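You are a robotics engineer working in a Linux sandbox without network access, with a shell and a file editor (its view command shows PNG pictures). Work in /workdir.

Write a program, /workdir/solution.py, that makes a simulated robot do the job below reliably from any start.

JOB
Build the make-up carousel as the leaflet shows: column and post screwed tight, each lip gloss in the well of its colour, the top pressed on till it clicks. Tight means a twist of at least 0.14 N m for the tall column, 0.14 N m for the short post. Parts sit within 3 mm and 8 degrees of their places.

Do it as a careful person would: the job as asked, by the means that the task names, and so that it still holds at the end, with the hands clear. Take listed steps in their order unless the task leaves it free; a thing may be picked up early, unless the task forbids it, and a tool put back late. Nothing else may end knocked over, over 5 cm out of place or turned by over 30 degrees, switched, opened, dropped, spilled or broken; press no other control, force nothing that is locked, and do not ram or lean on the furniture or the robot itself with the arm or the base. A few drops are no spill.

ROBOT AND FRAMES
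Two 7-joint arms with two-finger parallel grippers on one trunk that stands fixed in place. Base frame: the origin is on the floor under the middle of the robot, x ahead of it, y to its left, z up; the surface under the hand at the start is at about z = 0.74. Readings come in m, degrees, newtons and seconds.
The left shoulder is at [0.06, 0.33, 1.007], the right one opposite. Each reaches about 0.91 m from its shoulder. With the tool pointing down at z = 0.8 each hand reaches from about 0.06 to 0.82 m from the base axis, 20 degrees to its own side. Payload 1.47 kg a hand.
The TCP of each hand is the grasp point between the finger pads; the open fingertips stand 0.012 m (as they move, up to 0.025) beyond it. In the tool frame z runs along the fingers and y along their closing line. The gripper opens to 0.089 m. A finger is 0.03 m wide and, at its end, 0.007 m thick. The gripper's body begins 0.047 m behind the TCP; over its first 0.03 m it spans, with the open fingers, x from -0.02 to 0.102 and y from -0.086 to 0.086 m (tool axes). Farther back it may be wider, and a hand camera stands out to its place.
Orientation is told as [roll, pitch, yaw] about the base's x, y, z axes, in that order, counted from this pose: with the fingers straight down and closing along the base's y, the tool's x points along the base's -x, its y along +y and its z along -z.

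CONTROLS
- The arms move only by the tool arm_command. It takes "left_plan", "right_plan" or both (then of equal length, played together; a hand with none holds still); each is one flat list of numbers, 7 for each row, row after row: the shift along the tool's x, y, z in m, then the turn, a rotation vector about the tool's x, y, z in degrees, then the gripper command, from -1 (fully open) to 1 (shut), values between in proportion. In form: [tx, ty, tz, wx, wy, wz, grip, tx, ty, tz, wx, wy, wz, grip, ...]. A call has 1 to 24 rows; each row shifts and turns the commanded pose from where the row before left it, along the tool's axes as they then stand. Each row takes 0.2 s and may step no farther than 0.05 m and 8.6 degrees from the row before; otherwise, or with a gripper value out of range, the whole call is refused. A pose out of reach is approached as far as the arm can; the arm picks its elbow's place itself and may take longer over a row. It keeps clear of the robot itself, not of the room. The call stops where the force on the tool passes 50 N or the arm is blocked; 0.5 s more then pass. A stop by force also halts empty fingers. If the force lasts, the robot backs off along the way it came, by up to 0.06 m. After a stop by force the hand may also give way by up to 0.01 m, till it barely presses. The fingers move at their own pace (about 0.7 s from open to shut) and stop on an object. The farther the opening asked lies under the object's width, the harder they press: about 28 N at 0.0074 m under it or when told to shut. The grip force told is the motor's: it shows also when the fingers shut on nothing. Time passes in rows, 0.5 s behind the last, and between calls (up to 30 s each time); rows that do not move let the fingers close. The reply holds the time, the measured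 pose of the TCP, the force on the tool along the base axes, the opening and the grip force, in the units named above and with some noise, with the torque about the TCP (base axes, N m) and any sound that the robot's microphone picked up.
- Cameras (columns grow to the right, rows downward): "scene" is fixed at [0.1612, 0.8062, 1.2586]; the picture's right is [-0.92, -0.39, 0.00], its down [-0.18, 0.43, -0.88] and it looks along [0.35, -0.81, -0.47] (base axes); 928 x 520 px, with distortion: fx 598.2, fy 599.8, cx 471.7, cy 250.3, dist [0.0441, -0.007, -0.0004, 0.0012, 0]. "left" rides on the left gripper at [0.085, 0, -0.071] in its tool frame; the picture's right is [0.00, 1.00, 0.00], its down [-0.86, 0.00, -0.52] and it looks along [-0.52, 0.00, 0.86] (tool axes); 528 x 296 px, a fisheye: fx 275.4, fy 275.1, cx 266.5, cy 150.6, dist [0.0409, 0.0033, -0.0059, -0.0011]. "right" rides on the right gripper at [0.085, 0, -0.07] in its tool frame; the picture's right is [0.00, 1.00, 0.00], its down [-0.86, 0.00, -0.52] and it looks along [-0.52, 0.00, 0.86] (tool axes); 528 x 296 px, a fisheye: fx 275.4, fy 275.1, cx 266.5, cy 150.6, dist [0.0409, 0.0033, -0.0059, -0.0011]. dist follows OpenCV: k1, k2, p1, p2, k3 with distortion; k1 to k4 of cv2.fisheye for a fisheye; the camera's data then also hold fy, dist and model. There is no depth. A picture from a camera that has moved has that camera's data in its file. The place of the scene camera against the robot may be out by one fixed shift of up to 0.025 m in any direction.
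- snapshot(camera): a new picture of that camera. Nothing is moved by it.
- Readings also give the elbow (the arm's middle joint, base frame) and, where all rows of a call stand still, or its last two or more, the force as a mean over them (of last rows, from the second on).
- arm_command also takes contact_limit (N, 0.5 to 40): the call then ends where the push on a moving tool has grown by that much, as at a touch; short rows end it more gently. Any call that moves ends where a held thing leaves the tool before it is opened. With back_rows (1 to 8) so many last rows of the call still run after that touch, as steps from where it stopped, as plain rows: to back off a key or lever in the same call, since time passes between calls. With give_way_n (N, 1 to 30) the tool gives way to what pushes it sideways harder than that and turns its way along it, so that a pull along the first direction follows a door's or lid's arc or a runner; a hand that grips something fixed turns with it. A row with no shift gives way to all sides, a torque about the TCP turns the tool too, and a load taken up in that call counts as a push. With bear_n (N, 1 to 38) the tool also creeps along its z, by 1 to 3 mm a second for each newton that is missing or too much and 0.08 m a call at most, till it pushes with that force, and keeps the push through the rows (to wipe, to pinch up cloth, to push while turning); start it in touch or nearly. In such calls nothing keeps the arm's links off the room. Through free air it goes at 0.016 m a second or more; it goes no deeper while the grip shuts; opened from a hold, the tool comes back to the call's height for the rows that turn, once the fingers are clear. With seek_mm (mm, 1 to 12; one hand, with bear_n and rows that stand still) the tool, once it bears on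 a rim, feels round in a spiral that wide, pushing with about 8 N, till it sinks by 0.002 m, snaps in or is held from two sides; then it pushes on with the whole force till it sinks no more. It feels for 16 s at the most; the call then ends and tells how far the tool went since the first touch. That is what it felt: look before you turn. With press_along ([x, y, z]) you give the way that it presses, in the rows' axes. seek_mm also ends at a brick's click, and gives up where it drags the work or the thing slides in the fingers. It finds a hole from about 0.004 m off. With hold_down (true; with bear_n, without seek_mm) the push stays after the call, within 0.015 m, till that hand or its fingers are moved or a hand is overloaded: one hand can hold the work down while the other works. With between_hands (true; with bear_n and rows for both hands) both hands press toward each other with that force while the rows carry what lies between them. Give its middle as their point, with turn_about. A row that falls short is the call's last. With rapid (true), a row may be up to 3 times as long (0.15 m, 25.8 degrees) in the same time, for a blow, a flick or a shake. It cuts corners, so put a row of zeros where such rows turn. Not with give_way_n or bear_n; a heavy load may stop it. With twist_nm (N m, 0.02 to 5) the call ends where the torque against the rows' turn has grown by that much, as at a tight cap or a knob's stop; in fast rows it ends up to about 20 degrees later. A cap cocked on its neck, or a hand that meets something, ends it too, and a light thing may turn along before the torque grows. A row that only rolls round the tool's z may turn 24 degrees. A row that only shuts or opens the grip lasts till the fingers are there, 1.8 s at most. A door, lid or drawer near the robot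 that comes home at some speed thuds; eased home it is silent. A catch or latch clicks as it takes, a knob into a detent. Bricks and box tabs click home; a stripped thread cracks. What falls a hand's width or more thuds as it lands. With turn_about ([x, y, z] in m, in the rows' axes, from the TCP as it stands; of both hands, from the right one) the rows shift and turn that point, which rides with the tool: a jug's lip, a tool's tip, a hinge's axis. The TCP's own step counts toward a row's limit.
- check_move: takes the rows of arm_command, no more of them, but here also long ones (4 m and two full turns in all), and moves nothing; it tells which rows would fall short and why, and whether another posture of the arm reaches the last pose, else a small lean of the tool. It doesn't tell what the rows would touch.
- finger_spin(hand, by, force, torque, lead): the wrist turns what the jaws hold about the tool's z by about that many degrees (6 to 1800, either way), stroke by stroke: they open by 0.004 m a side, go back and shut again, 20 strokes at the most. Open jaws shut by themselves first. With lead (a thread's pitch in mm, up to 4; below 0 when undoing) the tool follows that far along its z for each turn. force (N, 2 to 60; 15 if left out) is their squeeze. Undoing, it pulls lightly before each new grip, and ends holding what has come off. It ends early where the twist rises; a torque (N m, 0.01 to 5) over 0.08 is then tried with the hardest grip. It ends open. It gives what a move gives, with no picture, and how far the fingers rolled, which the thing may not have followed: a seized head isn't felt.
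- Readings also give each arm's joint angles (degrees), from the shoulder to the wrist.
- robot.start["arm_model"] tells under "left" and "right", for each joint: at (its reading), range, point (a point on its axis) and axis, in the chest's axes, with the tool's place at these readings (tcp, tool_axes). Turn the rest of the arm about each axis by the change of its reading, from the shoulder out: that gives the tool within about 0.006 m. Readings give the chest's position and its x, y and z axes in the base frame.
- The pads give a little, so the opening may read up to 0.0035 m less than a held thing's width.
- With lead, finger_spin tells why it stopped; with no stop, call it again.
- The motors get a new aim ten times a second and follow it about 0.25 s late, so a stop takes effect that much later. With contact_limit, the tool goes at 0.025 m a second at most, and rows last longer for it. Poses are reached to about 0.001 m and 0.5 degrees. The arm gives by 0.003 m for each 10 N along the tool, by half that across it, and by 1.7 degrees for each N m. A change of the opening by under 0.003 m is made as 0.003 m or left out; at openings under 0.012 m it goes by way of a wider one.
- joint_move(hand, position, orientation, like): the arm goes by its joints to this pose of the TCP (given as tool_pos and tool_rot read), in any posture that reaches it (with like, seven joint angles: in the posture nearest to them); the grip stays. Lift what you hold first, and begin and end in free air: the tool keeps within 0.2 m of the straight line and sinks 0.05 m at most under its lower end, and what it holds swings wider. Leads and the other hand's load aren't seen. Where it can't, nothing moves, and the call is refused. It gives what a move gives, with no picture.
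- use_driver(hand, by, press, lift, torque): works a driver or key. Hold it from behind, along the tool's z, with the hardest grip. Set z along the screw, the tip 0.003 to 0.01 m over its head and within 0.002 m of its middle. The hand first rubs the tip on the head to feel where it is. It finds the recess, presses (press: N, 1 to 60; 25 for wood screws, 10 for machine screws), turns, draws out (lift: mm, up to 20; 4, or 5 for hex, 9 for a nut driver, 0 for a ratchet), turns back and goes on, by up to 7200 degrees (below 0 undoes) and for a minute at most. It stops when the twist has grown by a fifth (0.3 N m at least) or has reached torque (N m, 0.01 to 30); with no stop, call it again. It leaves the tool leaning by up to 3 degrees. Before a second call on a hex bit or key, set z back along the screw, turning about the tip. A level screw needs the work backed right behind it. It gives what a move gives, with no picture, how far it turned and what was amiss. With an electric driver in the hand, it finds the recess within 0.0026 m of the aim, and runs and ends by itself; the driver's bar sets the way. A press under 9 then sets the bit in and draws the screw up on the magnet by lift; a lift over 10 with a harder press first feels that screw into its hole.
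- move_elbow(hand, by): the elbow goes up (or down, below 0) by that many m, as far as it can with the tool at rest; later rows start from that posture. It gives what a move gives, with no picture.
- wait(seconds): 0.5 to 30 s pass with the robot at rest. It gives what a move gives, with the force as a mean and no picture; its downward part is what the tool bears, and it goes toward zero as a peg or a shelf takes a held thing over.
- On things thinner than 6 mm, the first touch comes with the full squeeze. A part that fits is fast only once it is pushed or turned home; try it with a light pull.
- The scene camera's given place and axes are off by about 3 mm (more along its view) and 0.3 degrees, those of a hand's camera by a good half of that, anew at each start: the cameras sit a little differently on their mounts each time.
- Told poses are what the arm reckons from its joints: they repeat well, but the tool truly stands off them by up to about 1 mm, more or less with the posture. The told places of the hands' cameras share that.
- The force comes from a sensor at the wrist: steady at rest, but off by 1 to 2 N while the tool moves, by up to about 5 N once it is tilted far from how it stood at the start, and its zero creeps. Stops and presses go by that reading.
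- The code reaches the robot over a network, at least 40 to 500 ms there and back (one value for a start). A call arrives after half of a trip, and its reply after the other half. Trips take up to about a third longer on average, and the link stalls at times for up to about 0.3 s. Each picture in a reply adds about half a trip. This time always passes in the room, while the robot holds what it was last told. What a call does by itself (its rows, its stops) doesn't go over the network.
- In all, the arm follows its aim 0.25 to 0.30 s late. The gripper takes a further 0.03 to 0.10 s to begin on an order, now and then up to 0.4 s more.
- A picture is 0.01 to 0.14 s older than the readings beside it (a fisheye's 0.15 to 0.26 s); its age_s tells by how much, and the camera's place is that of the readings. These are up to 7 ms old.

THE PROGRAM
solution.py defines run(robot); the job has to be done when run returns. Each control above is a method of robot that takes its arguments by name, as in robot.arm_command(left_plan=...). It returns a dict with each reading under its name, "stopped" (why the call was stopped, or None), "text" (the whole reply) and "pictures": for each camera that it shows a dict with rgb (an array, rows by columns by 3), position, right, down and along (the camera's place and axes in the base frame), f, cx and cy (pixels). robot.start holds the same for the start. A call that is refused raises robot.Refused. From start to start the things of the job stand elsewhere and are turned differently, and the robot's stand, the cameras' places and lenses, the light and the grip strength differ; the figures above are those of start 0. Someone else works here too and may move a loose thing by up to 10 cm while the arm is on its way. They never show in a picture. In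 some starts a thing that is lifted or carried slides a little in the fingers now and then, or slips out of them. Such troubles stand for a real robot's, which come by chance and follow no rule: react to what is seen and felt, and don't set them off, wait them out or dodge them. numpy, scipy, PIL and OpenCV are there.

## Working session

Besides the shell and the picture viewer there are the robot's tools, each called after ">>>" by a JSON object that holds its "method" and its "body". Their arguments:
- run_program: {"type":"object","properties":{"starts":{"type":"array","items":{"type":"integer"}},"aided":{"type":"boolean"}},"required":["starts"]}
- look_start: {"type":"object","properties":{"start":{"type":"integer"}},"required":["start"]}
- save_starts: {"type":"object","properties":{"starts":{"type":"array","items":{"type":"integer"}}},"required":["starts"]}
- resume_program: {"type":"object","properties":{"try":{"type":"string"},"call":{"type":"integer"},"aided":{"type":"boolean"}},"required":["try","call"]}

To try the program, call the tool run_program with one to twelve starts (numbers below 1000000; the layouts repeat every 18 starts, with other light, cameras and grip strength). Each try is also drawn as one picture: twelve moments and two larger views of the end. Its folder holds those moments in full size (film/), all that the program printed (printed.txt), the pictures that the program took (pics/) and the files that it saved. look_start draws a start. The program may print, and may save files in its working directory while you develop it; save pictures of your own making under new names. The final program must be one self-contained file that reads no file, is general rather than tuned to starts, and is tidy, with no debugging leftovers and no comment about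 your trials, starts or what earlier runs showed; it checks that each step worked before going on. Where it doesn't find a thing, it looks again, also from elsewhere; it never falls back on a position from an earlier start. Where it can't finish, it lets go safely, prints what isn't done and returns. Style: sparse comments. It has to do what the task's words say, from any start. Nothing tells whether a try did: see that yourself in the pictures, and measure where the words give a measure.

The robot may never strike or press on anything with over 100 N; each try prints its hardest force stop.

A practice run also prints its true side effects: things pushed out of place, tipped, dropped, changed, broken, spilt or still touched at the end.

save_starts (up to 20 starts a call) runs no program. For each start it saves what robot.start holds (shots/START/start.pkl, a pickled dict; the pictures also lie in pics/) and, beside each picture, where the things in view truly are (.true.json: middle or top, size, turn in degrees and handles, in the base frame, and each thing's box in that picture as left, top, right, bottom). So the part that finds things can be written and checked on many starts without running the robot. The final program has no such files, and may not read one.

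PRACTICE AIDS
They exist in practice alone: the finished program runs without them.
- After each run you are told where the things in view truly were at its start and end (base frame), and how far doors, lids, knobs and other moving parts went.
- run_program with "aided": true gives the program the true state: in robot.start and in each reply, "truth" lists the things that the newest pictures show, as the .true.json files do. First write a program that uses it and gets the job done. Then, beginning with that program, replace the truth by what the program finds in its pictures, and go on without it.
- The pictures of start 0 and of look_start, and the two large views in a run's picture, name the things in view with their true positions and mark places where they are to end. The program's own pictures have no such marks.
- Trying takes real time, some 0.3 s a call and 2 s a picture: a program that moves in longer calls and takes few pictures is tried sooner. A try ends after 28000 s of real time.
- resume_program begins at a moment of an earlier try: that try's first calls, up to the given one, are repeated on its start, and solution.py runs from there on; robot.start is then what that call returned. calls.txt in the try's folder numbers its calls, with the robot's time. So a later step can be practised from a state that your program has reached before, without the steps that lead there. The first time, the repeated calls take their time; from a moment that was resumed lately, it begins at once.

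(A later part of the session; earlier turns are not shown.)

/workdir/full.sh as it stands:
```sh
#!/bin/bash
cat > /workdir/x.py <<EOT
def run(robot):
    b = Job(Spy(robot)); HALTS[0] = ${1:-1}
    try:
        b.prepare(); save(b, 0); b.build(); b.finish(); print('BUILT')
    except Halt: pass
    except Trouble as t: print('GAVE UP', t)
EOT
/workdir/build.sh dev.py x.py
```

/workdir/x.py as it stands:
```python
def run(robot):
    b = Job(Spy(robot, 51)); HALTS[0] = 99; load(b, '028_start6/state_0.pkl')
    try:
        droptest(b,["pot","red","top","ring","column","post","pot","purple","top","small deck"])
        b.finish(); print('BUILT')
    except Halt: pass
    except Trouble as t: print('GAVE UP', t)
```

```bash
cd /workdir && cat src/4_bench.py src/5_handle.py
```

```text
# ---------------------------------------------------------------- looking and moving about

COUNTS = {"large deck": 1, "foot": 1, "small deck": 1, "column": 1, "top": 1, "pot": 4,
          **dict.fromkeys(GLOSSES, 1), "post": 1, "ring": 2, "divider": 4}
LOOKOUTS = {"left": ((.40, .08, 0), (.60, .04, -10), (.62, .34, 12), (.40, .36, 25)),
            "right": ((.40, -.42, -35), (.62, -.42, -22), (.62, -.16, 0), (.40, -.14, 0))}
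STRETCH = 0.632


def rise(poses, points, heights):
    """How far each pose would have to go up for the points to clear the heights."""
    poses = np.array(poses)
    points = points @ poses[:, :3, :3].transpose(0, 2, 1) + poses[:, None, :3, 3]
    return (heights[cells(points)] + TABLE - points[..., 2]).max(1)


class Bench:
    def __init__(self, robot):
        self.robot, self.arms = robot, [Arm(robot, "left"), Arm(robot, "right")]
        self.parts, self.doubted, self.maps = [], [], {}
        self.table = self.active = self.site = None

    def every(self, *kinds):
        return [part for part in self.parts if part.kind in kinds]

    def one(self, kind):
        return self.every(kind)[0]

    def heights(self, margin, *without):
        if self.table is None:
            return np.zeros(GRID.shape[:2])
        parts = [part for part in self.parts if part not in without + tuple(arm.held for arm in self.arms)]
        state = b"".join(part.T.tobytes() for part in parts)
        if self.maps.get(margin, [None])[0] != state:
            self.maps[margin] = state, cv2.dilate(self.table.heights(parts), disc(margin))
        return self.maps[margin][1]

    def update(self, part, T):
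        """Gives a part a new pose and takes along what stands on it."""
        for other in self.parts:
            if other.on is part:
                self.update(other, T @ inv(part.T) @ other.T)
        part.T = T

    def route(self, arm, goal):
        """A way to the goal that keeps the hand and its load just clear of all things."""
        start, s = arm.aim, np.linspace(0, 1, 121)[:, None]
        ends = [np.r_[T[:3, 3], arm.spin(T), tilt_of(T)] for T in (start, goal)]
        way = ends[0] * (1 - s) + ends[1] * s
        make = lambda row: changed(tool_at(*row[:4]), np.r_[0, 0, 0, row[4:]])
        points = hand_points(round(arm.opening, 3), 0.015)
        if arm.held:
            points = np.vstack([points, apply(arm.hold, arm.held.shape.points)])
        least = 0.055 * (norm((goal - start)[:2, 3]) > 0.08)
        floor = way[:, 2] + rise([make(row) for row in way], points, np.maximum(self.heights(0.015), least)) + 0.015
        effort = lambda d: np.maximum(norm(d[..., :3] * [1, 1, 1.5]) / 0.032, (abs(d[..., 3]) + np.degrees(norm(d[..., 4:]))) / 8)
        way[:, 2] = np.maximum(way[:, 2], (floor - 0.025 * effort(ends[1] - ends[0]) * abs(s - s.T)).max(1))
        way = np.vstack([ends[0], way, ends[1]])
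        spent = np.r_[0, np.cumsum(effort(np.diff(way, axis=0)) + 1e-9)]
        calls = int(spent[-1] / 19) + 1
        count = int(spent[-1] / calls) + 3
        pace = np.cumsum(np.tile(np.minimum(1, np.minimum(np.arange(count), np.arange(count)[::-1]) / 2 + 0.5), calls))
        way = np.array([np.interp(pace / pace[-1] * spent[-1], spent, column) for column in way.T]).T
        return [[make(row) for row in leg] for leg in np.split(way, calls)]

    def travel(self, arm, goal):
        for other in self.arms:
            if other is not arm and norm((other.aim - self.parking(other))[:3, 3]) > 0.01:
                self.drive(other, self.parking(other))
        self.active = arm
        if not arm.held and abs(arm.joints[2]) > 65 and norm((goal - arm.aim)[:3, 3]) > 0.08:
            self.unwind(arm)
        self.drive(arm, goal)

    def unwind(self, arm):
        """Gets the arm out of a posture in which its shoulder would run into a stop."""
        high = tool_at(0.5, 0.4 * arm.side, 1.1, 135 * arm.side)
        if all(arm.play(leg) for leg in self.route(arm, high)):
            arm.swing(high)
        trace("unwind", None, None, None, f"{arm.name} {arm.joints}")

    @staticmethod
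    def parking(arm):
        return tool_at(0.42, 0.66 * arm.side, 1.05, 110 * arm.side)

    def drive(self, arm, goal):
        for _ in range(3):
            legs = self.route(arm, goal)
            if all(arm.play(leg, rest=2 * (leg is legs[-1])) for leg in legs):
                if norm(difference(arm.tool, goal) * [1, 1, .5, .08, .08, .08]) < 0.0018:
                    return
                arm.aim = arm.tool
                if norm(difference(arm.tool, goal)) < 0.02 and arm.line(goal, rest=2):
                    return
            else:
                trace("blocked", None, None, None, f"{arm.stopped} {vec(arm.tool)} {vec(goal)}")
                arm.line(moved(arm.aim, z=0.03))
                self.unwind(arm)
        raise Trouble(f"the {arm.name} arm didn't get there")

    def look_from(self, arm, T):
        arm.grip = -1.0
        self.travel(arm, moved(T, z=max(0, rise([T], hand_points(0.089, 0.015), self.heights(0.015))[0] + 0.02)))
        return arm.look()

    def overview(self, shift=0.0):
        views = []
        for arm in self.arms:
            for x, y, yaw in LOOKOUTS[arm.name]:
                views.append(self.look_from(arm, tool_at(x - shift, y + shift * arm.side, 0.98, yaw + 800 * shift * arm.side)))
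            if arm.eye.table_colour is None:
                arm.eye.table_colour = np.median(np.vstack([view.table_pixels() for view in views[-4:]]), 0)
        return views

    def nearest_arm(self, point):
        return min(self.arms, key=lambda arm: norm(point[:2] - arm.shoulder[:2]))

    def look_around(self, point):
        arm = self.nearest_arm(point)
        out = (point - arm.shoulder)[:2]
        x, y = arm.shoulder[:2] + out * np.clip(norm(out), 0.35, 0.62) / norm(out)
        for turn in (60, 180, 300):
            yield self.look_from(arm, tool_at(x, y, TABLE + 0.17, bearing(out) + arm.side * turn))

    def search(self, part):
        """Looks for a part round its last place, then all over the table."""
        others = [other for other in self.parts if other is not part and other not in self.doubted]
        for look in (lambda: self.look_around(part.middle), self.overview, lambda: self.overview(0.05)):
            found = detect(part.kind, [view.without(others) for view in look()], others, fallen=True)
            trace("search", None, None, None, f"{part} {[(round(p.score, 2), vec(p.T)) for p in found[:2]]}")
            if found and found[0].sure:
                self.update(part, found[0].T)
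                part.shape, part.wells = found[0].shape, found[0].wells
                return
        raise Trouble(f"the {part} is nowhere to be seen")

    def doubt(self, part):
        self.doubted.append(part)
        return Trouble(f"the {part} isn't where it should be")

    def survey(self):
        for arm in self.arms:
            arm.line(moved(arm.aim, z=max(0, 1.05 - arm.aim[2, 3])))
            arm.swing(self.parking(arm))
        views = []
        for shift in (0.0, 0.05):
            views += self.overview(shift)
            found, missing = [], []
            for kind, count in COUNTS.items():
                seen = rack_guess(views) if kind == "divider" else detect(kind, views, found)
                seen = [part for part in seen[:count] if part.sure]
                found += seen
                missing += [kind] * (count - len(seen))
            if not missing:
                break
        self.parts, self.table = found, Table(views, found)
        return missing

    def unhidden(self, view, part):
        """The view without whatever may hide the part."""
        return view.without([other for other in self.parts if other is not part and other is not part.on], part.middle[2])

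    def measure(self, part, *views):
        """The part as the views show it, if it stands about where it should."""
        views = [self.unhidden(view, part) for view in views]
        yaws = range(-12, 13, 4) if part.kind in GLOSSES or not part.upright else (0,)
        seen = examine(part.kind, part.T, yaws, views, 0.012, part.wells)
        trace("sight", views[0], seen.shape, seen.T, f"{part} {seen.score:.2f} {dif(part.T, seen.T)}")
        return seen if seen.score > 0.8 * SURE[part.kind] else None

    def sight(self, part, *views):
        seen = self.measure(part, *views)
        if not seen:
            raise self.doubt(part)
        self.update(part, seen.T)

    def calibrate(self, arm, deck):
        """Finds the camera's true place on the hand by turning it over a deck."""
        poses = [tool_at(*deck.T[:2, 3], TABLE + 0.085, bearing(deck.middle - arm.shoulder) + arm.side * turn)
                 for turn in (50, 170, 290)]
        views = [self.unhidden(self.look_from(arm, T), deck) for T in poses]
        seen = [examine(deck.kind, deck.T, (0,), [view], wells=deck.wells) for view in views]
        if any(not part.sure or norm(part.middle - seen[0].middle) > 0.012 for part in seen):
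            raise self.doubt(deck)
        middle = np.mean([part.middle for part in seen], 0)
        error = np.mean([(part.middle - middle) @ view.camera[:3, :3] for view, part in zip(views, seen)], 0)
        arm.eye.mount = arm.eye.mount @ pose(*-error)
        deck.T, share = fit(deck.shape, moved(seen[-1].T, *middle - seen[-1].middle), views, (3, 3, .3, .15, .15, 3),
                            reaches=(5, 3, 2, 1.5, 1.5), eye=arm.eye)
        trace("cal", views[0], deck.shape, deck.T, f"{arm.name} {share:.2f} {vec(arm.eye.mount)}")


# ---------------------------------------------------------------- picking up and setting down

# In mm: the width between the jaws, and how far from the base the fingertips take a standing and a lying part.
GRIPS = {"foot": (15, 24), "ring": (34, 1.2), "large deck": (28, 9), "small deck": (27.5, 18), "column": (24.5, 46, 40),
         "post": (24.5, 7, 14), "divider": (3, 19, 22), "pot": (40, 22, 24), "top": (14, 17.5),
         **dict.fromkeys(GLOSSES, (18, 32, 28))}
# How far the TCP stands to the camera's side of a part, which keeps the wrist off the column.
OFFSETS = {"divider": 10, "pot": 4}
LEANS = (0, 8, -8, 16, -16, 24, -24, 32, -32, 40)
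# Angles between the hand and a lying part's axis: those that serve to stand it up, and those that only lift it.
TIPPING, LIFTING = (38, -52), (90, -90, 106, -106, 74, -74, 122, -122)
SLACK = 0.012
MARGINS = {0.0025: np.inf, 0.006: 1.5, 0.012: 0.5, 0.02: 0.2}


def grip_width(part):
    return (55 if part.kind == "divider" and not part.upright else GRIPS[part.kind][0]) * MM


def top_grasps(part, most_lean):
    """Groups of tool poses in the frame of an upright part, each with a penalty."""
    for lean in (lean for lean in LEANS if abs(lean) <= most_lean):
        offset, tip = OFFSETS.get(part.kind, 0), GRIPS[part.kind][1]
        if part.kind == "ring":
            offset = -7 * np.sign(lean)
            tip += 8 * abs(np.sin(np.radians(lean)))
        elif part.kind == "post":
            tip += 8 * abs(np.sin(np.radians(lean)))
        T = tool_at(0, 0, 0, 0, lean)
        T = moved(T, *UP * tip * MM - apply(T, [-offset * MM, 0, fingertip(grip_width(part))]))
        yield abs(lean) / 8, [turn @ T for turn in turns(part)]


def side_grasps(part, leans):
    """The same for a lying part; a divider is taken by its edges, with the fingers on the table."""
    up, gap = bearing(part.T[2]), 0.0007 if part.kind == "divider" else 0.0018
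    for k, lean in enumerate(leans):
        T = tool_at(0, 0, 0, up + 180 * (lean > 0), lean)
        over_axis = max(-0.004, gap + 0.015 * abs(np.cos(np.radians(lean))) + TABLE - part.middle[2])
        tip = apply(pose(yaw=up), [over_axis, 0, GRIPS[part.kind][2] * MM])
        yield 0.2 * k, [moved(T, *tip - fingertip(grip_width(part)) * T[:3, 2])]


def turns(part):
    return [pose(yaw=yaw) for yaw in range(0, 360, part.shape.period if part.kind in GLOSSES + ("divider",) else 15)]


class Handler(Bench):
    def costs(self, arm, poses, part, spare=0.0):
        """How awkward it is for the hand to stand round the part in each pose."""
        stretch, roll = np.array([arm.wrist(moved(T, z=0.05)) for T in poses]).T
        cost = np.where(stretch > STRETCH - spare, np.inf, 20 * np.maximum(0, abs(stretch - 0.45) - 0.15))
        cost += 0.06 * np.maximum(0, abs(roll - 180) - 150) + 0.0005 * abs(arm.side * roll - arm.spin(arm.aim))
        for margin, weight in MARGINS.items():
            points = hand_points(round((arm.width if arm.held else grip_width(part)) + SLACK, 3), max(0.006, margin))
            left = np.flatnonzero(np.isfinite(cost))
            if len(left):
                cost[left] += np.where(rise([poses[i] for i in left], points, self.heights(margin, part)) > 0, weight, 0)
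        return cost

    def plan(self, part, groups, places=()):
        """The cost, the arm and the grasp that best serve to take the part, and to bring it to one of the places."""
        best = (np.inf, None, None)
        for (penalty, grasps), arm in itertools.product(groups, self.arms):
            cost = penalty + 0.3 * (arm is not self.active) + 3 * (not places) * norm((part.middle - arm.shoulder)[:2])
            if cost < best[0]:
                picks = self.costs(arm, [part.T @ G for G in grasps], part)
                cost += picks.min()
                if places and cost < best[0]:
                    cost += self.costs(arm, [T @ G for T in places for G in grasps], part, 0.008).min()
                if cost < best[0]:
                    best = cost, arm, grasps[picks.argmin()]
        return best

    def pick(self, part, plan):
        """Looks at the part closely, grips it and lifts it clear."""
        _, arm, G = plan
        if arm is None:
            raise Trouble(f"no way to take the {part}")
        before, width, T = part.corners, grip_width(part), part.T @ G
        above = moved(T, z=max(TABLE + 0.085, before[:, 2].max() + 0.04) - T[2, 3])
        sides = (0.022, -0.022) if part.kind == "divider" else (0,)
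        self.sight(part, *[self.look_from(arm, above @ pose(y=side)) for side in sides])
        if norm(part.corners - before).max() > 0.01:
            raise Trouble(f"the {part} has moved")
        T = part.T @ G
        above = moved(T, z=arm.aim[2, 3] - T[2, 3])
        arm.grip = jaws(width + SLACK)
        arm.line(above, rest=2)
        arm.line(moved(T, *(arm.aim - arm.tool)[:2, 3]), 0.005, contact_limit=5)
        if abs(arm.tool - T)[2, 3] < 0.0025:
            arm.set_opening(0)
            if max(0.0015, width - 0.0045) < arm.opening < width + 0.002:
                miss = difference(np.eye(4), inv(arm.tool) @ T) * [1, 0, 1, 0, 1, 0]
                arm.held, arm.width, arm.hold, part.on = part, arm.opening, twist(miss) @ inv(G), None
                arm.sag = self.gauge(arm, arm.look())
                trace("took", None, None, None, f"{arm.name} {arm.opening:.4f} {arm.force} {vec(arm.tool)}")
                arm.line(moved(arm.aim, *0.02 * (part.T[:3, 2] if part.upright else UP)), 0.005)
                arm.line(moved(arm.aim, z=max(0, above[2, 3] - arm.aim[2, 3])))
                return arm
            trace("nogrip", None, None, None, f"{arm.opening:.4f}")
            arm.set_opening(width + SLACK)
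        trace("nopick", None, None, None, f"{arm.stopped} {dif(T, arm.tool)}")
        arm.line(above)
        raise self.doubt(part)

    def gauge(self, arm, view):
        """How far under its place in the fingers the picture shows the held part."""
        part, T = arm.held, arm.tool @ arm.hold
        view = view.without([other for other in self.parts if other is not part], apply(T, part.shape.corners)[:, 2].min())
        seen, share = fit(part.shape, T, [view], (0.2, 0.2, 5, 0.2, 0.2, 1), reaches=(8, 5, 3, 2, 1.5))
        trace("gauge", view, part.shape, seen, f"{part} {share:.2f} {dif(seen, T)[2]:.1f} {true_hold(arm)} {arm.opening:.4f}")
        return T[2, 3] - seen[2, 3] if share > 0.3 else np.nan

    def check_hold(self, arm):
        """Takes a picture and allows for any sliding in the fingers."""
        view = arm.look()
        slide = self.gauge(arm, view) - arm.sag
        if 0.0018 < slide < 0.02:
            trace("SLID", None, None, None, f"{slide * 1e3:.1f}")
            arm.hold = inv(arm.tool) @ moved(arm.tool @ arm.hold, z=-slide)
        self.update(arm.held, arm.tool @ arm.hold)
        return view

    def release(self, arm, T):
        part, arm.held = arm.held, None
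        self.update(part, T)
        arm.set_opening(arm.width + SLACK)
        arm.line(moved(arm.aim, z=part.corners[:, 2].max() + 0.04 - arm.aim[2, 3]), 0.01)

    def best_place(self, arm, poses, penalties=0):
        """Which of the held part's poses suits the hand best."""
        cost = self.costs(arm, [T @ inv(arm.hold) for T in poses], arm.held) + penalties
        if not np.isfinite(cost.min()):
            raise Trouble(f"no room for the hand with the {arm.held}")
        return poses[cost.argmin()]

    def set_down(self, arm, T):
        goal = T @ inv(arm.hold)
        self.travel(arm, moved(goal, z=0.016))
        arm.lower(goal[2, 3] - 0.006, 0.001, 3)
        trace("down", None, None, None, f"{bool(arm.stopped)} {dif(goal, arm.tool)} {arm.force} {vec(T)}")
        self.release(arm, T)

    def free_spots(self, arm, part, count=8):
        """Places within easy reach where the part stands clear of all else, each with a penalty."""
        taken = (self.heights(0.0025, part) > 0) | (self.table.top == 0)
        if self.site is not None and part.kind != "foot":
            taken |= norm(GRID - self.site) < 0.12
        room = distances(taken) - (part.shape.radius if part.upright else part.shape.height / 2)
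        cost = 40 * np.maximum(0, 0.045 - room) + 2 * norm(GRID - part.middle[:2])
        for other in self.arms:
            reach = norm(GRID - other.shoulder[:2])
            cost += 20 * np.maximum(0, abs(reach - 0.5) - 0.12) if other is arm else 5 * part.upright * np.maximum(0, reach - 0.68)
        return [(xy, cost[cells(xy)]) for xy in peaks(np.where(room > 0.01, -cost, -np.inf), 0.05, -np.inf, count)]

    def put_away(self, arm, upright):
        """Sets the held part on a free spot: standing, or lying so that it is easy to stand up."""
        part = arm.held
        rest = pose() if upright else moved(part.T, *-part.middle[:2], part.shape.corners[:, 1].max() + TABLE - part.middle[2])
        rest = moved(rest, z=TABLE * upright)
        poses, penalties = [], []
        for (xy, penalty), yaw in itertools.product(self.free_spots(arm, part), range(0, 360, 30)):
            poses.append(pose(*xy, yaw=yaw) @ rest)
            penalties.append(penalty)
        if not upright:
            penalties += np.min([self.costs(arm, [T @ G for T in poses], part) + penalty
                                 for penalty, (G,) in side_grasps(Part(part.kind, rest), TIPPING)], 0)
        self.set_down(arm, self.best_place(arm, poses, np.array(penalties)))

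    def shift(self, part):
        upright = part.upright
        arm = self.pick(part, self.plan(part, top_grasps(part, 40) if upright else side_grasps(part, LIFTING)))
        self.put_away(arm, upright)

    def drag(self, part):
        """Draws a fallen part out of a tight spot with shut fingers."""
        arm, start = self.nearest_arm(part.middle), part.middle[:2]
        room = distances((self.heights(0.0025, part) > 0) | (self.table.top == 0))
        way = max(ring_of(0.05, 16), key=lambda way: sum(room[cells(start + k * way)] for k in (0.5, 1, 1.5)))
        poses = [tool_at(*start, part.corners[:, 2].max() + fingertip(0), yaw) for yaw in range(0, 360, 15)]
        lifts = rise(poses, hand_points(0.0, 0.006), self.heights(0.006, part))
        T = poses[np.argmin(np.maximum(lifts, 0) + [1e-5 * abs(arm.wrist(T)[1] - 180) for T in poses])]
        arm.grip = 1.0
        self.travel(arm, moved(T, z=max(0.06, lifts.min() + 0.01)))
        arm.lower(T[2, 3] - 0.004, 0.003, 3)
        arm.line(moved(arm.aim, *way), 0.004, bear_n=3)
        trace("drag", None, None, None, f"{vec(T)} {vec(arm.tool)} {arm.force} {arm.stopped}")
        arm.line(moved(arm.aim, z=0.06))
        self.update(part, moved(part.T, *way))
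        self.search(part)

    def stand_up(self, part):
        resting_on_something = self.heights(0.0025, part)[footprint(part.corners) > 0].any()
        if resting_on_something or self.plan(part, side_grasps(part, LIFTING))[1] is None:
            self.drag(part)
        if self.plan(part, side_grasps(part, TIPPING))[0] > 4:
            self.shift(part)
        self.put_away(self.pick(part, self.plan(part, side_grasps(part, TIPPING))), upright=True)

    def fetch(self, part, places, most_lean):
        """Picks the part up in a way that suits one of the places, and first moves it if that takes it."""
        if not part.upright:
            self.stand_up(part)
        if self.plan(part, top_grasps(part, most_lean), places)[0] > 6:
            self.shift(part)
        return self.pick(part, self.plan(part, top_grasps(part, most_lean), places))
```

```bash
cd /workdir && cat src/6_job.py dev.py off.py build.sh
```

```text
# ---------------------------------------------------------------- the job

# The leaflet's steps: a part, what it goes on, and in mm the height of its seat there and how far
# over the seat it first meets something and its close fit begins.
STEPS = (("ring", "foot", 16, 50, 37), ("large deck", "foot", 25, 41, 28.5), ("column", "large deck", 29.4, 12, 12),
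         *[("divider", "large deck", 3.6, 14, 10)] * 4, *[("pot", "large deck", 3.6, 8, 8)] * 4,
         ("ring", "column", 66, 50, 37), ("small deck", "column", 75, 41, 28), ("post", "small deck", 29, 12, 12),
         *[(colour, "small deck", 3.6, 13, 13) for colour in GLOSSES], ("top", "post", 56, 7.5, 7.5))
SEARCH = [(0, 0), (0, 0), *ring_of(1.3, 6), *ring_of(2.6, 12)]
# How far each kind has to be from the carousel's axis, and the trouble of moving it away.
CLEARANCES = {"large deck": (0.085, 4), "small deck": (0.11, 2), "pot": (0.11, 1), "column": (0.11, 50),
              "divider": (0.11, 50), **dict.fromkeys(("ring", "post", "top") + GLOSSES, (0.12, 1))}
TWIST, PITCH, PRESS = 0.22, 1.25, 37


class Job(Handler):
    done = 0

    def choose_site(self):
        """A place for the carousel that both arms reach and that takes the least clearing."""
        reach = np.max([norm(GRID - arm.shoulder[:2]) for arm in self.arms], 0)
        cost = 30 * np.maximum(0, reach - 0.6) + 50 * (reach > 0.66) + norm(GRID - self.one("foot").middle[:2])
        cost += 50 * (distances(1 - self.table.top) < 0.09) + 50 * (distances(self.table.fixed) < 0.11)
        for part in self.every(*CLEARANCES):
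            gap, trouble = CLEARANCES[part.kind]
            spare = distances(footprint(part.corners)) - gap
            cost += np.where(spare < 0.004, trouble, 0.3 * np.maximum(0, 1 - spare / 0.02))
        self.site = cheapest(cost)
        trace("site", None, None, None, f"{self.site * 1e3} {cost.min():.1f}")

    def clear_site(self):
        for part in self.every(*CLEARANCES):
            if part.on is None and distances(footprint(part.corners))[cells(self.site)] < CLEARANCES[part.kind][0] - 0.006:
                (self.shift if part.upright else self.stand_up)(part)

    def place_foot(self):
        foot = self.one("foot")
        self.choose_site()
        self.clear_site()
        if norm(foot.middle[:2] - self.site) > 0.005:
            place = pose(*self.site, TABLE)
            arm = self.fetch(foot, [place], 16)
            self.set_down(arm, self.best_place(arm, [place @ turn for turn in turns(foot)]))
            self.sight(foot, self.look_from(arm, arm.aim))

    def seats(self, kind, base, height):
        """The free seats for this kind of part, in the frame of the part that it goes on."""
        radius, yaws = 0, (0,)
        if kind in GLOSSES:
            radius, yaws = WELL_R, (90 * base.wells.index(kind),)
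        elif kind in ("divider", "pot"):
            radius, yaws = (SLOT_R, range(0, 360, 90)) if kind == "divider" else (SEAT_R, range(45, 360, 90))
        seats = [pose(yaw=yaw) @ pose(radius * MM, 0, height * MM) for yaw in yaws]
        return [seat for seat in seats
                if all(norm((base.T @ seat - other.T)[:3, 3]) > 0.015 for other in self.every(kind) if other.on is base)]

    def enter(self, arm, goal, lead, entry):
        """Lowers the held part till it has entered its close fit, feeling about for it if need be."""
        home = goal[2, 3]
        if lead > entry + 0.005:
            arm.settle(moved(goal, z=lead + 0.007), 0.001)
            if not arm.lower(home + entry + 0.006, 0.002, 4):
                trace("lead", None, None, None, f"{dif(goal, arm.tool)}")
                return False
        for x, y in SEARCH:
            arm.settle(moved(goal @ pose(x * MM, y * MM), z=entry + 0.006))
            arm.lower(home + entry - 0.005, 0.0007, 4)
            trace("try", None, None, None, f"{x:.1f} {y:.1f} at{(inv(goal) @ arm.tool)[:2, 3] * 1e3} z{dif(goal, arm.tool)[2]:.1f} F{arm.force} {'HIT' if arm.stopped else ''}")
            if arm.tool[2, 3] < home + entry - 0.0035:
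                return True
        return False

    def lower_home(self, arm, home):
        arm.lower(home - 0.007, 0.0015, 6)
        trace("home", None, None, None, f"{1e3 * (arm.tool[2, 3] - home):.1f} F{arm.force} {'HIT' if arm.stopped else ''}")
        return bool(arm.stopped) and arm.tool[2, 3] < home + 0.0045

    def spin(self, arm, by, **options):
        arm.note(self.robot.finger_spin(hand=arm.name, by=by, force=30, lead=np.sign(by) * PITCH, **options))
        arm.aim, arm.grip = arm.tool, jaws(arm.opening)
        trace("spin", None, None, None, f"{1e3 * arm.tool[2, 3]:.1f} {arm.reply['text'][arm.reply['text'].find('fingers rolled'):]!r}")
        return abs(float(re.search(r"fingers rolled: (\S+)", arm.reply["text"])[1]))

    def screw_home(self, arm, home):
        """Screws the part in till it is tight, and out again if it gets tight too early or never."""
        arm.lower(home - 0.002, 0.0007, 4)
        trace("thread", None, None, None, f"{1e3 * (arm.tool[2, 3] - home):.1f} F{arm.force} {'HIT' if arm.stopped else ''}")
        turn = 0
        while turn < 2400:
            turn += max(90, self.spin(arm, 900, torque=TWIST))
            if "torque asked for" in arm.reply["text"]:
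                if turn > 1100:
                    return True
                break
        self.spin(arm, -min(turn + 180, 1800))
        arm.set_opening(0)
        return False

    def press_home(self, arm, home):
        for _ in range(16):
            arm.line(moved(arm.aim, z=-0.002), 0.0007)
            trace("press", None, None, None, f"{1e3 * (arm.tool[2, 3] - home):.1f} F{arm.force} {arm.stopped} {arm.reply.get('heard')}")
            if "snap" in arm.reply["text"] or "click" in arm.reply["text"]:
                arm.line(moved(arm.aim, z=0.0003 * max(0, arm.force[2] - 3)), 0.001)
                return True
            if arm.force[2] > PRESS or arm.stopped:
                break
        return False

    def install(self, kind, onto, height, lead, entry):
        self.clear_site()
        base, lead, entry = self.one(onto), lead * MM, entry * MM
        seats, lean = self.seats(kind, base, height), 24 if kind in GLOSSES + ("pot", "divider") else 0
        loose = sorted((part for part in self.every(kind) if part.on is None), key=lambda part: norm(part.middle[:2] - self.site))
        part = loose[0 if kind == "ring" else -1]
        arm = self.fetch(part, [base.T @ seat for seat in seats], lean)
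        seat = inv(base.T) @ self.best_place(arm, [base.T @ seat @ turn for seat in seats for turn in turns(part)])
        aside = pose(-0.02, (part.shape.radius + 0.06) * arm.side) if kind in DECKS else pose()
        self.travel(arm, moved(base.T @ seat @ inv(arm.hold) @ aside, z=lead + 0.015))
        self.sight(base, self.check_hold(arm))
        goal = base.T @ seat @ inv(arm.hold)
        if kind in DECKS:
            self.travel(arm, moved(goal, z=lead + 0.015))
        drive_home = {"column": self.screw_home, "post": self.screw_home, "top": self.press_home}.get(kind, self.lower_home)
        if not (self.enter(arm, goal, lead, entry) and drive_home(arm, goal[2, 3])):
            arm.line(moved(arm.aim, z=goal[2, 3] + lead + 0.015 - arm.aim[2, 3]), 0.002, contact_limit=7)
            raise Trouble(f"the {part} didn't go home")
        self.release(arm, base.T @ seat)
        part.on = base
        self.confirm(part, [self.look_from(arm, arm.aim @ pose(y=0.025 * (kind == "divider")))])

    def confirm(self, part, views):
        """Makes sure that a mounted part is seen in its seat, from elsewhere if need be."""
        for view in itertools.chain(views, self.look_around(part.middle)):
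            seen = self.measure(part, view)
            if seen and norm((seen.T - part.T)[:3, 3]) < 0.005:
                return
        part.on = None
        raise self.doubt(part)

    def recover(self):
        """Empties the hands and finds whatever has gone astray."""
        for arm in self.arms:
            part = arm.held
            if part and arm.gripping:
                self.update(part, arm.tool @ arm.hold)
                self.put_away(arm, part.upright)
            elif part:
                arm.held, part.T = None, pose(*(arm.tool @ arm.hold)[:2, 3], TABLE)
                self.doubted.append(part)
        while self.doubted:
            self.search(self.doubted[-1])
            self.doubted.pop()

    def persist(self, action, *args):
        for _ in range(8):
            try:
                self.recover()
                return action(*args)
            except Trouble as trouble:
                print(f"Trying again: {trouble}.")
                last = trouble
                halt(self)
        raise last

    def prepare(self):
        missing = self.survey()
        if missing:
            raise Trouble(f"not found: {', '.join(missing)}")
        for arm, kind in zip(self.arms[::-1], DECKS[::-1]):
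            self.persist(self.calibrate, arm, self.one(kind))
        self.persist(self.place_foot)

    def build(self):
        for step in STEPS[self.done:]:
            self.persist(self.install, *step)
            self.done += 1
            save(self, self.done)

    def finish(self):
        """Lets go of everything and takes the hands away."""
        for arm in self.arms:
            with contextlib.suppress(Trouble, self.robot.Refused):
                if arm.held and arm.gripping:
                    self.put_away(arm, arm.held.upright)
            with contextlib.suppress(Trouble, self.robot.Refused):
                arm.held = None
                arm.set_opening(0.089)
                self.drive(arm, self.parking(arm))


def run(robot):
    job = Job(robot)
    try:
        job.prepare()
        job.build()
        print("The carousel is built.")
    except (Trouble, robot.Refused) as trouble:
        print(f"Stopped, as {trouble}. Not fitted: {', '.join(step[0] for step in STEPS[job.done:])}.")
    job.finish()


# ---- dev only
import re, pickle, os, sys, time
np.set_printoptions(precision=1, suppress=True, linewidth=200)
class Spy:
    def __init__(self, robot, n=0):
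        self.r, self.n, self.start, self.Refused = robot, n, dict(robot.start), robot.Refused
        if len(self.start.get('pictures', {})) < 3:
            self.start['pictures'] = {h: self.snapshot(camera=h)['pictures'][h] for h in ('left', 'right')}
    def __getattr__(self, name):
        f = getattr(self.r, name)
        def g(**k):
            self.n += 1
            o = f(**k)
            if o.get('truth'): TRUTH[:] = o['truth']['things'] if isinstance(o['truth'], dict) else o['truth']
            with open('log.txt', 'a') as fl:
                opt = {a: (len(b)//7 if 'plan' in a else b) for a, b in k.items()}
                h = k.get('hand', 'left' if 'left_plan' in k else 'right')
                extra = [l for l in o['text'].split('\n') if not re.match(r'(left|right)_|chest|time|(left|right) joints allow', l)]
                print(self.n, name, opt, *([o['time']] + [o[f'{h}_{x}'] for x in ('tool_pos', 'tool_rot', 'wrist_force', 'ft_torque', 'opening', 'joint angles')] + extra if 'time' in o and name != 'snapshot' else extra if name == 'check_move' else []), file=fl)
            return o
        return g
def overlay(v, parts, name, k=2):
    im = np.clip(v.balanced(.1)*290, 0, 255).astype(np.uint8)[:, :, ::-1]; im = cv2.resize(im, None, fx=k, fy=k, interpolation=cv2.INTER_CUBIC)
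    m = cv2.resize(v.clear, None, fx=k, fy=k, interpolation=0); im[cv2.morphologyEx(m, cv2.MORPH_GRADIENT, np.ones((2, 2), np.uint8)) > 0] = (255, 0, 0)
    for shape, T in parts:
        for x, y in (v.outline(shape, T)[1]+.5)*k-.5: cv2.circle(im, (int(x*8), int(y*8)), 4, (0, 255, 0), -1, cv2.LINE_AA, 3)
    cv2.imwrite(name+'.png', im)
def vec(T): return np.r_[T[:3, 3]*1e3, Rotation.from_matrix(T[:3, :3]).as_euler('xyz', degrees=True)]
def dif(a, b): d = difference(a, b); return np.r_[d[:3]*1e3, np.degrees(d[3:])]
def save(job, name):
    st = dict(parts=[{**vars(p), 'shape': None, 'on': job.parts.index(p.on) if p.on else None} for p in job.parts], table=vars(job.table),
              arms=[dict(eye=vars(a.eye), grip=a.grip, aim=a.aim, hold=a.hold, width=a.width, sag=a.sag, held=job.parts.index(a.held) if a.held else None) for a in job.arms], done=job.done, site=job.site, doubted=[job.parts.index(p) for p in job.doubted])
    pickle.dump(st, open(f'state_{name}.pkl', 'wb')); print('SAVED', name, '+', job.robot.n)
def load(job, path):
    st = pickle.load(open('/workdir/runs/'+path, 'rb'))
    job.parts = [Part(d['kind'], d['T']) for d in st['parts']]
    for p, d in zip(job.parts, st['parts']):
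        vars(p).update(d); p.shape = small_deck(p.wells) if p.wells else SHAPES[p.kind]
        p.on = None if d['on'] is None else job.parts[d['on']]
    job.done = st.get('done', sum(p.on is not None for p in job.parts))
    job.site = st.get('site', job.one('foot').T[:2, 3]); job.doubted = [job.parts[i] for i in st.get('doubted', [])]
    job.table = Table.__new__(Table); vars(job.table).update(st['table'])
    for a, d in zip(job.arms, st['arms']):
        vars(a.eye).update(d['eye']); a.grip, a.aim, a.hold = d['grip'], d['aim'], d['hold']
        a.width, a.sag = d.get('width', 0), d.get('sag', 0)
        assert not hasattr(job.robot, 'r') or norm((a.aim - a.tool)[:3, 3]) < .004, 'replay differs'
        a.held = None if d['held'] is None else job.parts[d['held']]
TRACE, TRUTH, HALTS = [0], [], [99]
QUIET = ['took', 'gauge', 'sight', 'try', 'home', 'down', 'cal', 'site', 'thread', 'spin', 'press']
def trace(tag, view, shape, T, text):
    TRACE[0] += 1
    if view is not None: overlay(view, [(shape, T)], f'o{TRACE[0]:03d}_{tag}')
    print(TRACE[0], tag, text, file=open('trace.txt', 'a'))
_print = print
def print(*a, **k):
    if 'file' not in k: _print(*a, file=open('trace.txt', 'a'))
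    if 'file' in k or not str(a[0]).startswith('SAVED'): _print(*a, **k)
class Halt(Exception): pass
def halt(job):
    save(job, f'trouble{TRACE[0]}')
    HALTS[0] -= 1
    if HALTS[0] < 0: raise Halt
def true_hold(arm):
    if not TRUTH: return ''
    m = apply(arm.tool @ arm.hold, [0, 0, arm.held.shape.height / 2])
    t = min(TRUTH, key=lambda t: norm(np.array(t['centre']) - m))
    d = (np.array(t['centre']) - m) @ arm.tool[:3, :3] * 1e3
    return f"true {d}" if norm(d) < 30 else ''
def probe(b, arm, goal, z0, z1, offsets, limit=2, step=.0006):
    for dx, dy in offsets:
        g = goal @ pose(dx*MM, dy*MM)
        arm.line(moved(g, z=z0), .005); pre = (inv(goal) @ arm.tool)[:3, 3]*1e3
        ok = arm.line(moved(g, z=z1), step, contact_limit=limit)
        print((dx, dy), 'pre', pre[:2], 'IN ' if ok else 'HIT', (inv(goal) @ arm.tool)[:2, 3]*1e3, 'z%.1f' % dif(goal, arm.tool)[2], 'F', arm.force)
        arm.line(moved(arm.aim, z=z0-(arm.aim-goal)[2, 3]), .005)
def inhand(b, arm, tag):
    v = arm.look(); p = arm.held
    T, sh = fit(p.shape, arm.tool @ arm.hold, [v], (3, .5, 3, .3, 8, 1), frame=arm.tool, reaches=(8, 6, 4, 3, 2, 1.5))
    trace('inhand', v, p.shape, T, f"{tag} {sh:.2f} {dif(arm.hold, inv(arm.tool) @ T)} world {vec(T)} F{arm.force}")
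def drop(b, part, xy, h=.06, speed=.03, lean=0):
    arm = b.pick(part, b.plan(part, top_grasps(part, 24)))
    T = moved(arm.aim, *(np.r_[xy, TABLE + h] - (arm.aim @ arm.hold)[:3, 3]))
    d = (T - arm.aim)[:3, 3] * [1, 1, 0]; d = d / norm(d) * speed if norm(d) > .001 else np.array([speed, 0, 0])
    b.travel(arm, moved(T, *-4.5 * d))
    poses = [moved(T, *(k - 3.5) * d) for k in range(6)]
    plan = arm.rows(poses); rows = np.array(list(plan.values())[0]).reshape(-1, 7); rows[2:, 6] = jaws(arm.width + .008)
    arm.note(b.robot.arm_command(**{list(plan)[0]: rows.ravel().tolist()})); arm.aim = poses[-1]; arm.grip = rows[-1, 6]; arm.width = np.inf
def droptest(b, kinds, h=.065):
    for k, kind in enumerate(kinds):
        p = [p for p in b.every(kind) if p.on is None][k % len(b.every(kind))]
        try:
            if not p.upright: b.persist(b.stand_up, p)
            xy = b.free_spots(b.nearest_arm(p.middle), p)[0][0]
            drop(b, p, xy, h); b.recover()
            print('DROPPED', p, 'up' if p.upright else 'lying', vec(p.T))
            v = b.look_from(b.nearest_arm(p.middle), tool_at(*p.middle[:2], TABLE + .12, 120 * b.nearest_arm(p.middle).side)); trace('fell', v, p.shape, p.T, str(p))
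            def mend():
                if not p.upright: b.stand_up(p)
                b.sight(p, b.look_from(b.nearest_arm(p.middle), tool_at(*p.middle[:2], TABLE + .13, 120 * b.nearest_arm(p.middle).side)))
            b.persist(mend)
        except Trouble as t:
            print('FAILED', p, t); b.doubted.clear()
    raise Halt
"""offline job from a saved state"""
import glob,json
exec(''.join(open(f).read() for f in sorted(glob.glob('/workdir/src/[1-9]_*.py')))+open('/workdir/dev.py').read())
print=_print
def trace(*a): pass
class Fake:
    start=pickle.load(open('/workdir/shots/0/start.pkl','rb'))
    class Refused(Exception): pass
def offline(path):
    b=Job(Fake); load(b,path)
    for a in b.arms: a.tool=a.aim
    return b
def pics(run): return sorted(glob.glob(f'/workdir/runs/{run}/pics/*.png'),key=lambda f:int(f.split('/')[-1].split('_')[0]))[3:]
def view_of(b,f,opening=.0888):
    d=json.load(open(f[:-4]+'.json'));d['rgb']=cv2.imread(f)[:,:,::-1]
    return View(d,b.arms['right' in f.split('/')[-1]].eye,opening)
def hmap(b):
    H=b.table.heights(b.parts);im=cv2.applyColorMap(np.uint8(np.clip(np.sqrt(H/.25),0,1)*255),cv2.COLORMAP_TURBO);im[b.table.top==0]//=2;return im[::-1,::-1].copy()
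#!/bin/bash
# ./build.sh [dev files...]
cd /workdir
cat src/[1-9]_*.py "$@" > solution.py && python3 -m py_compile solution.py && wc -l solution.py
```

```bash
cd /workdir && ./full.sh 6
```

```text
1515 solution.py
```

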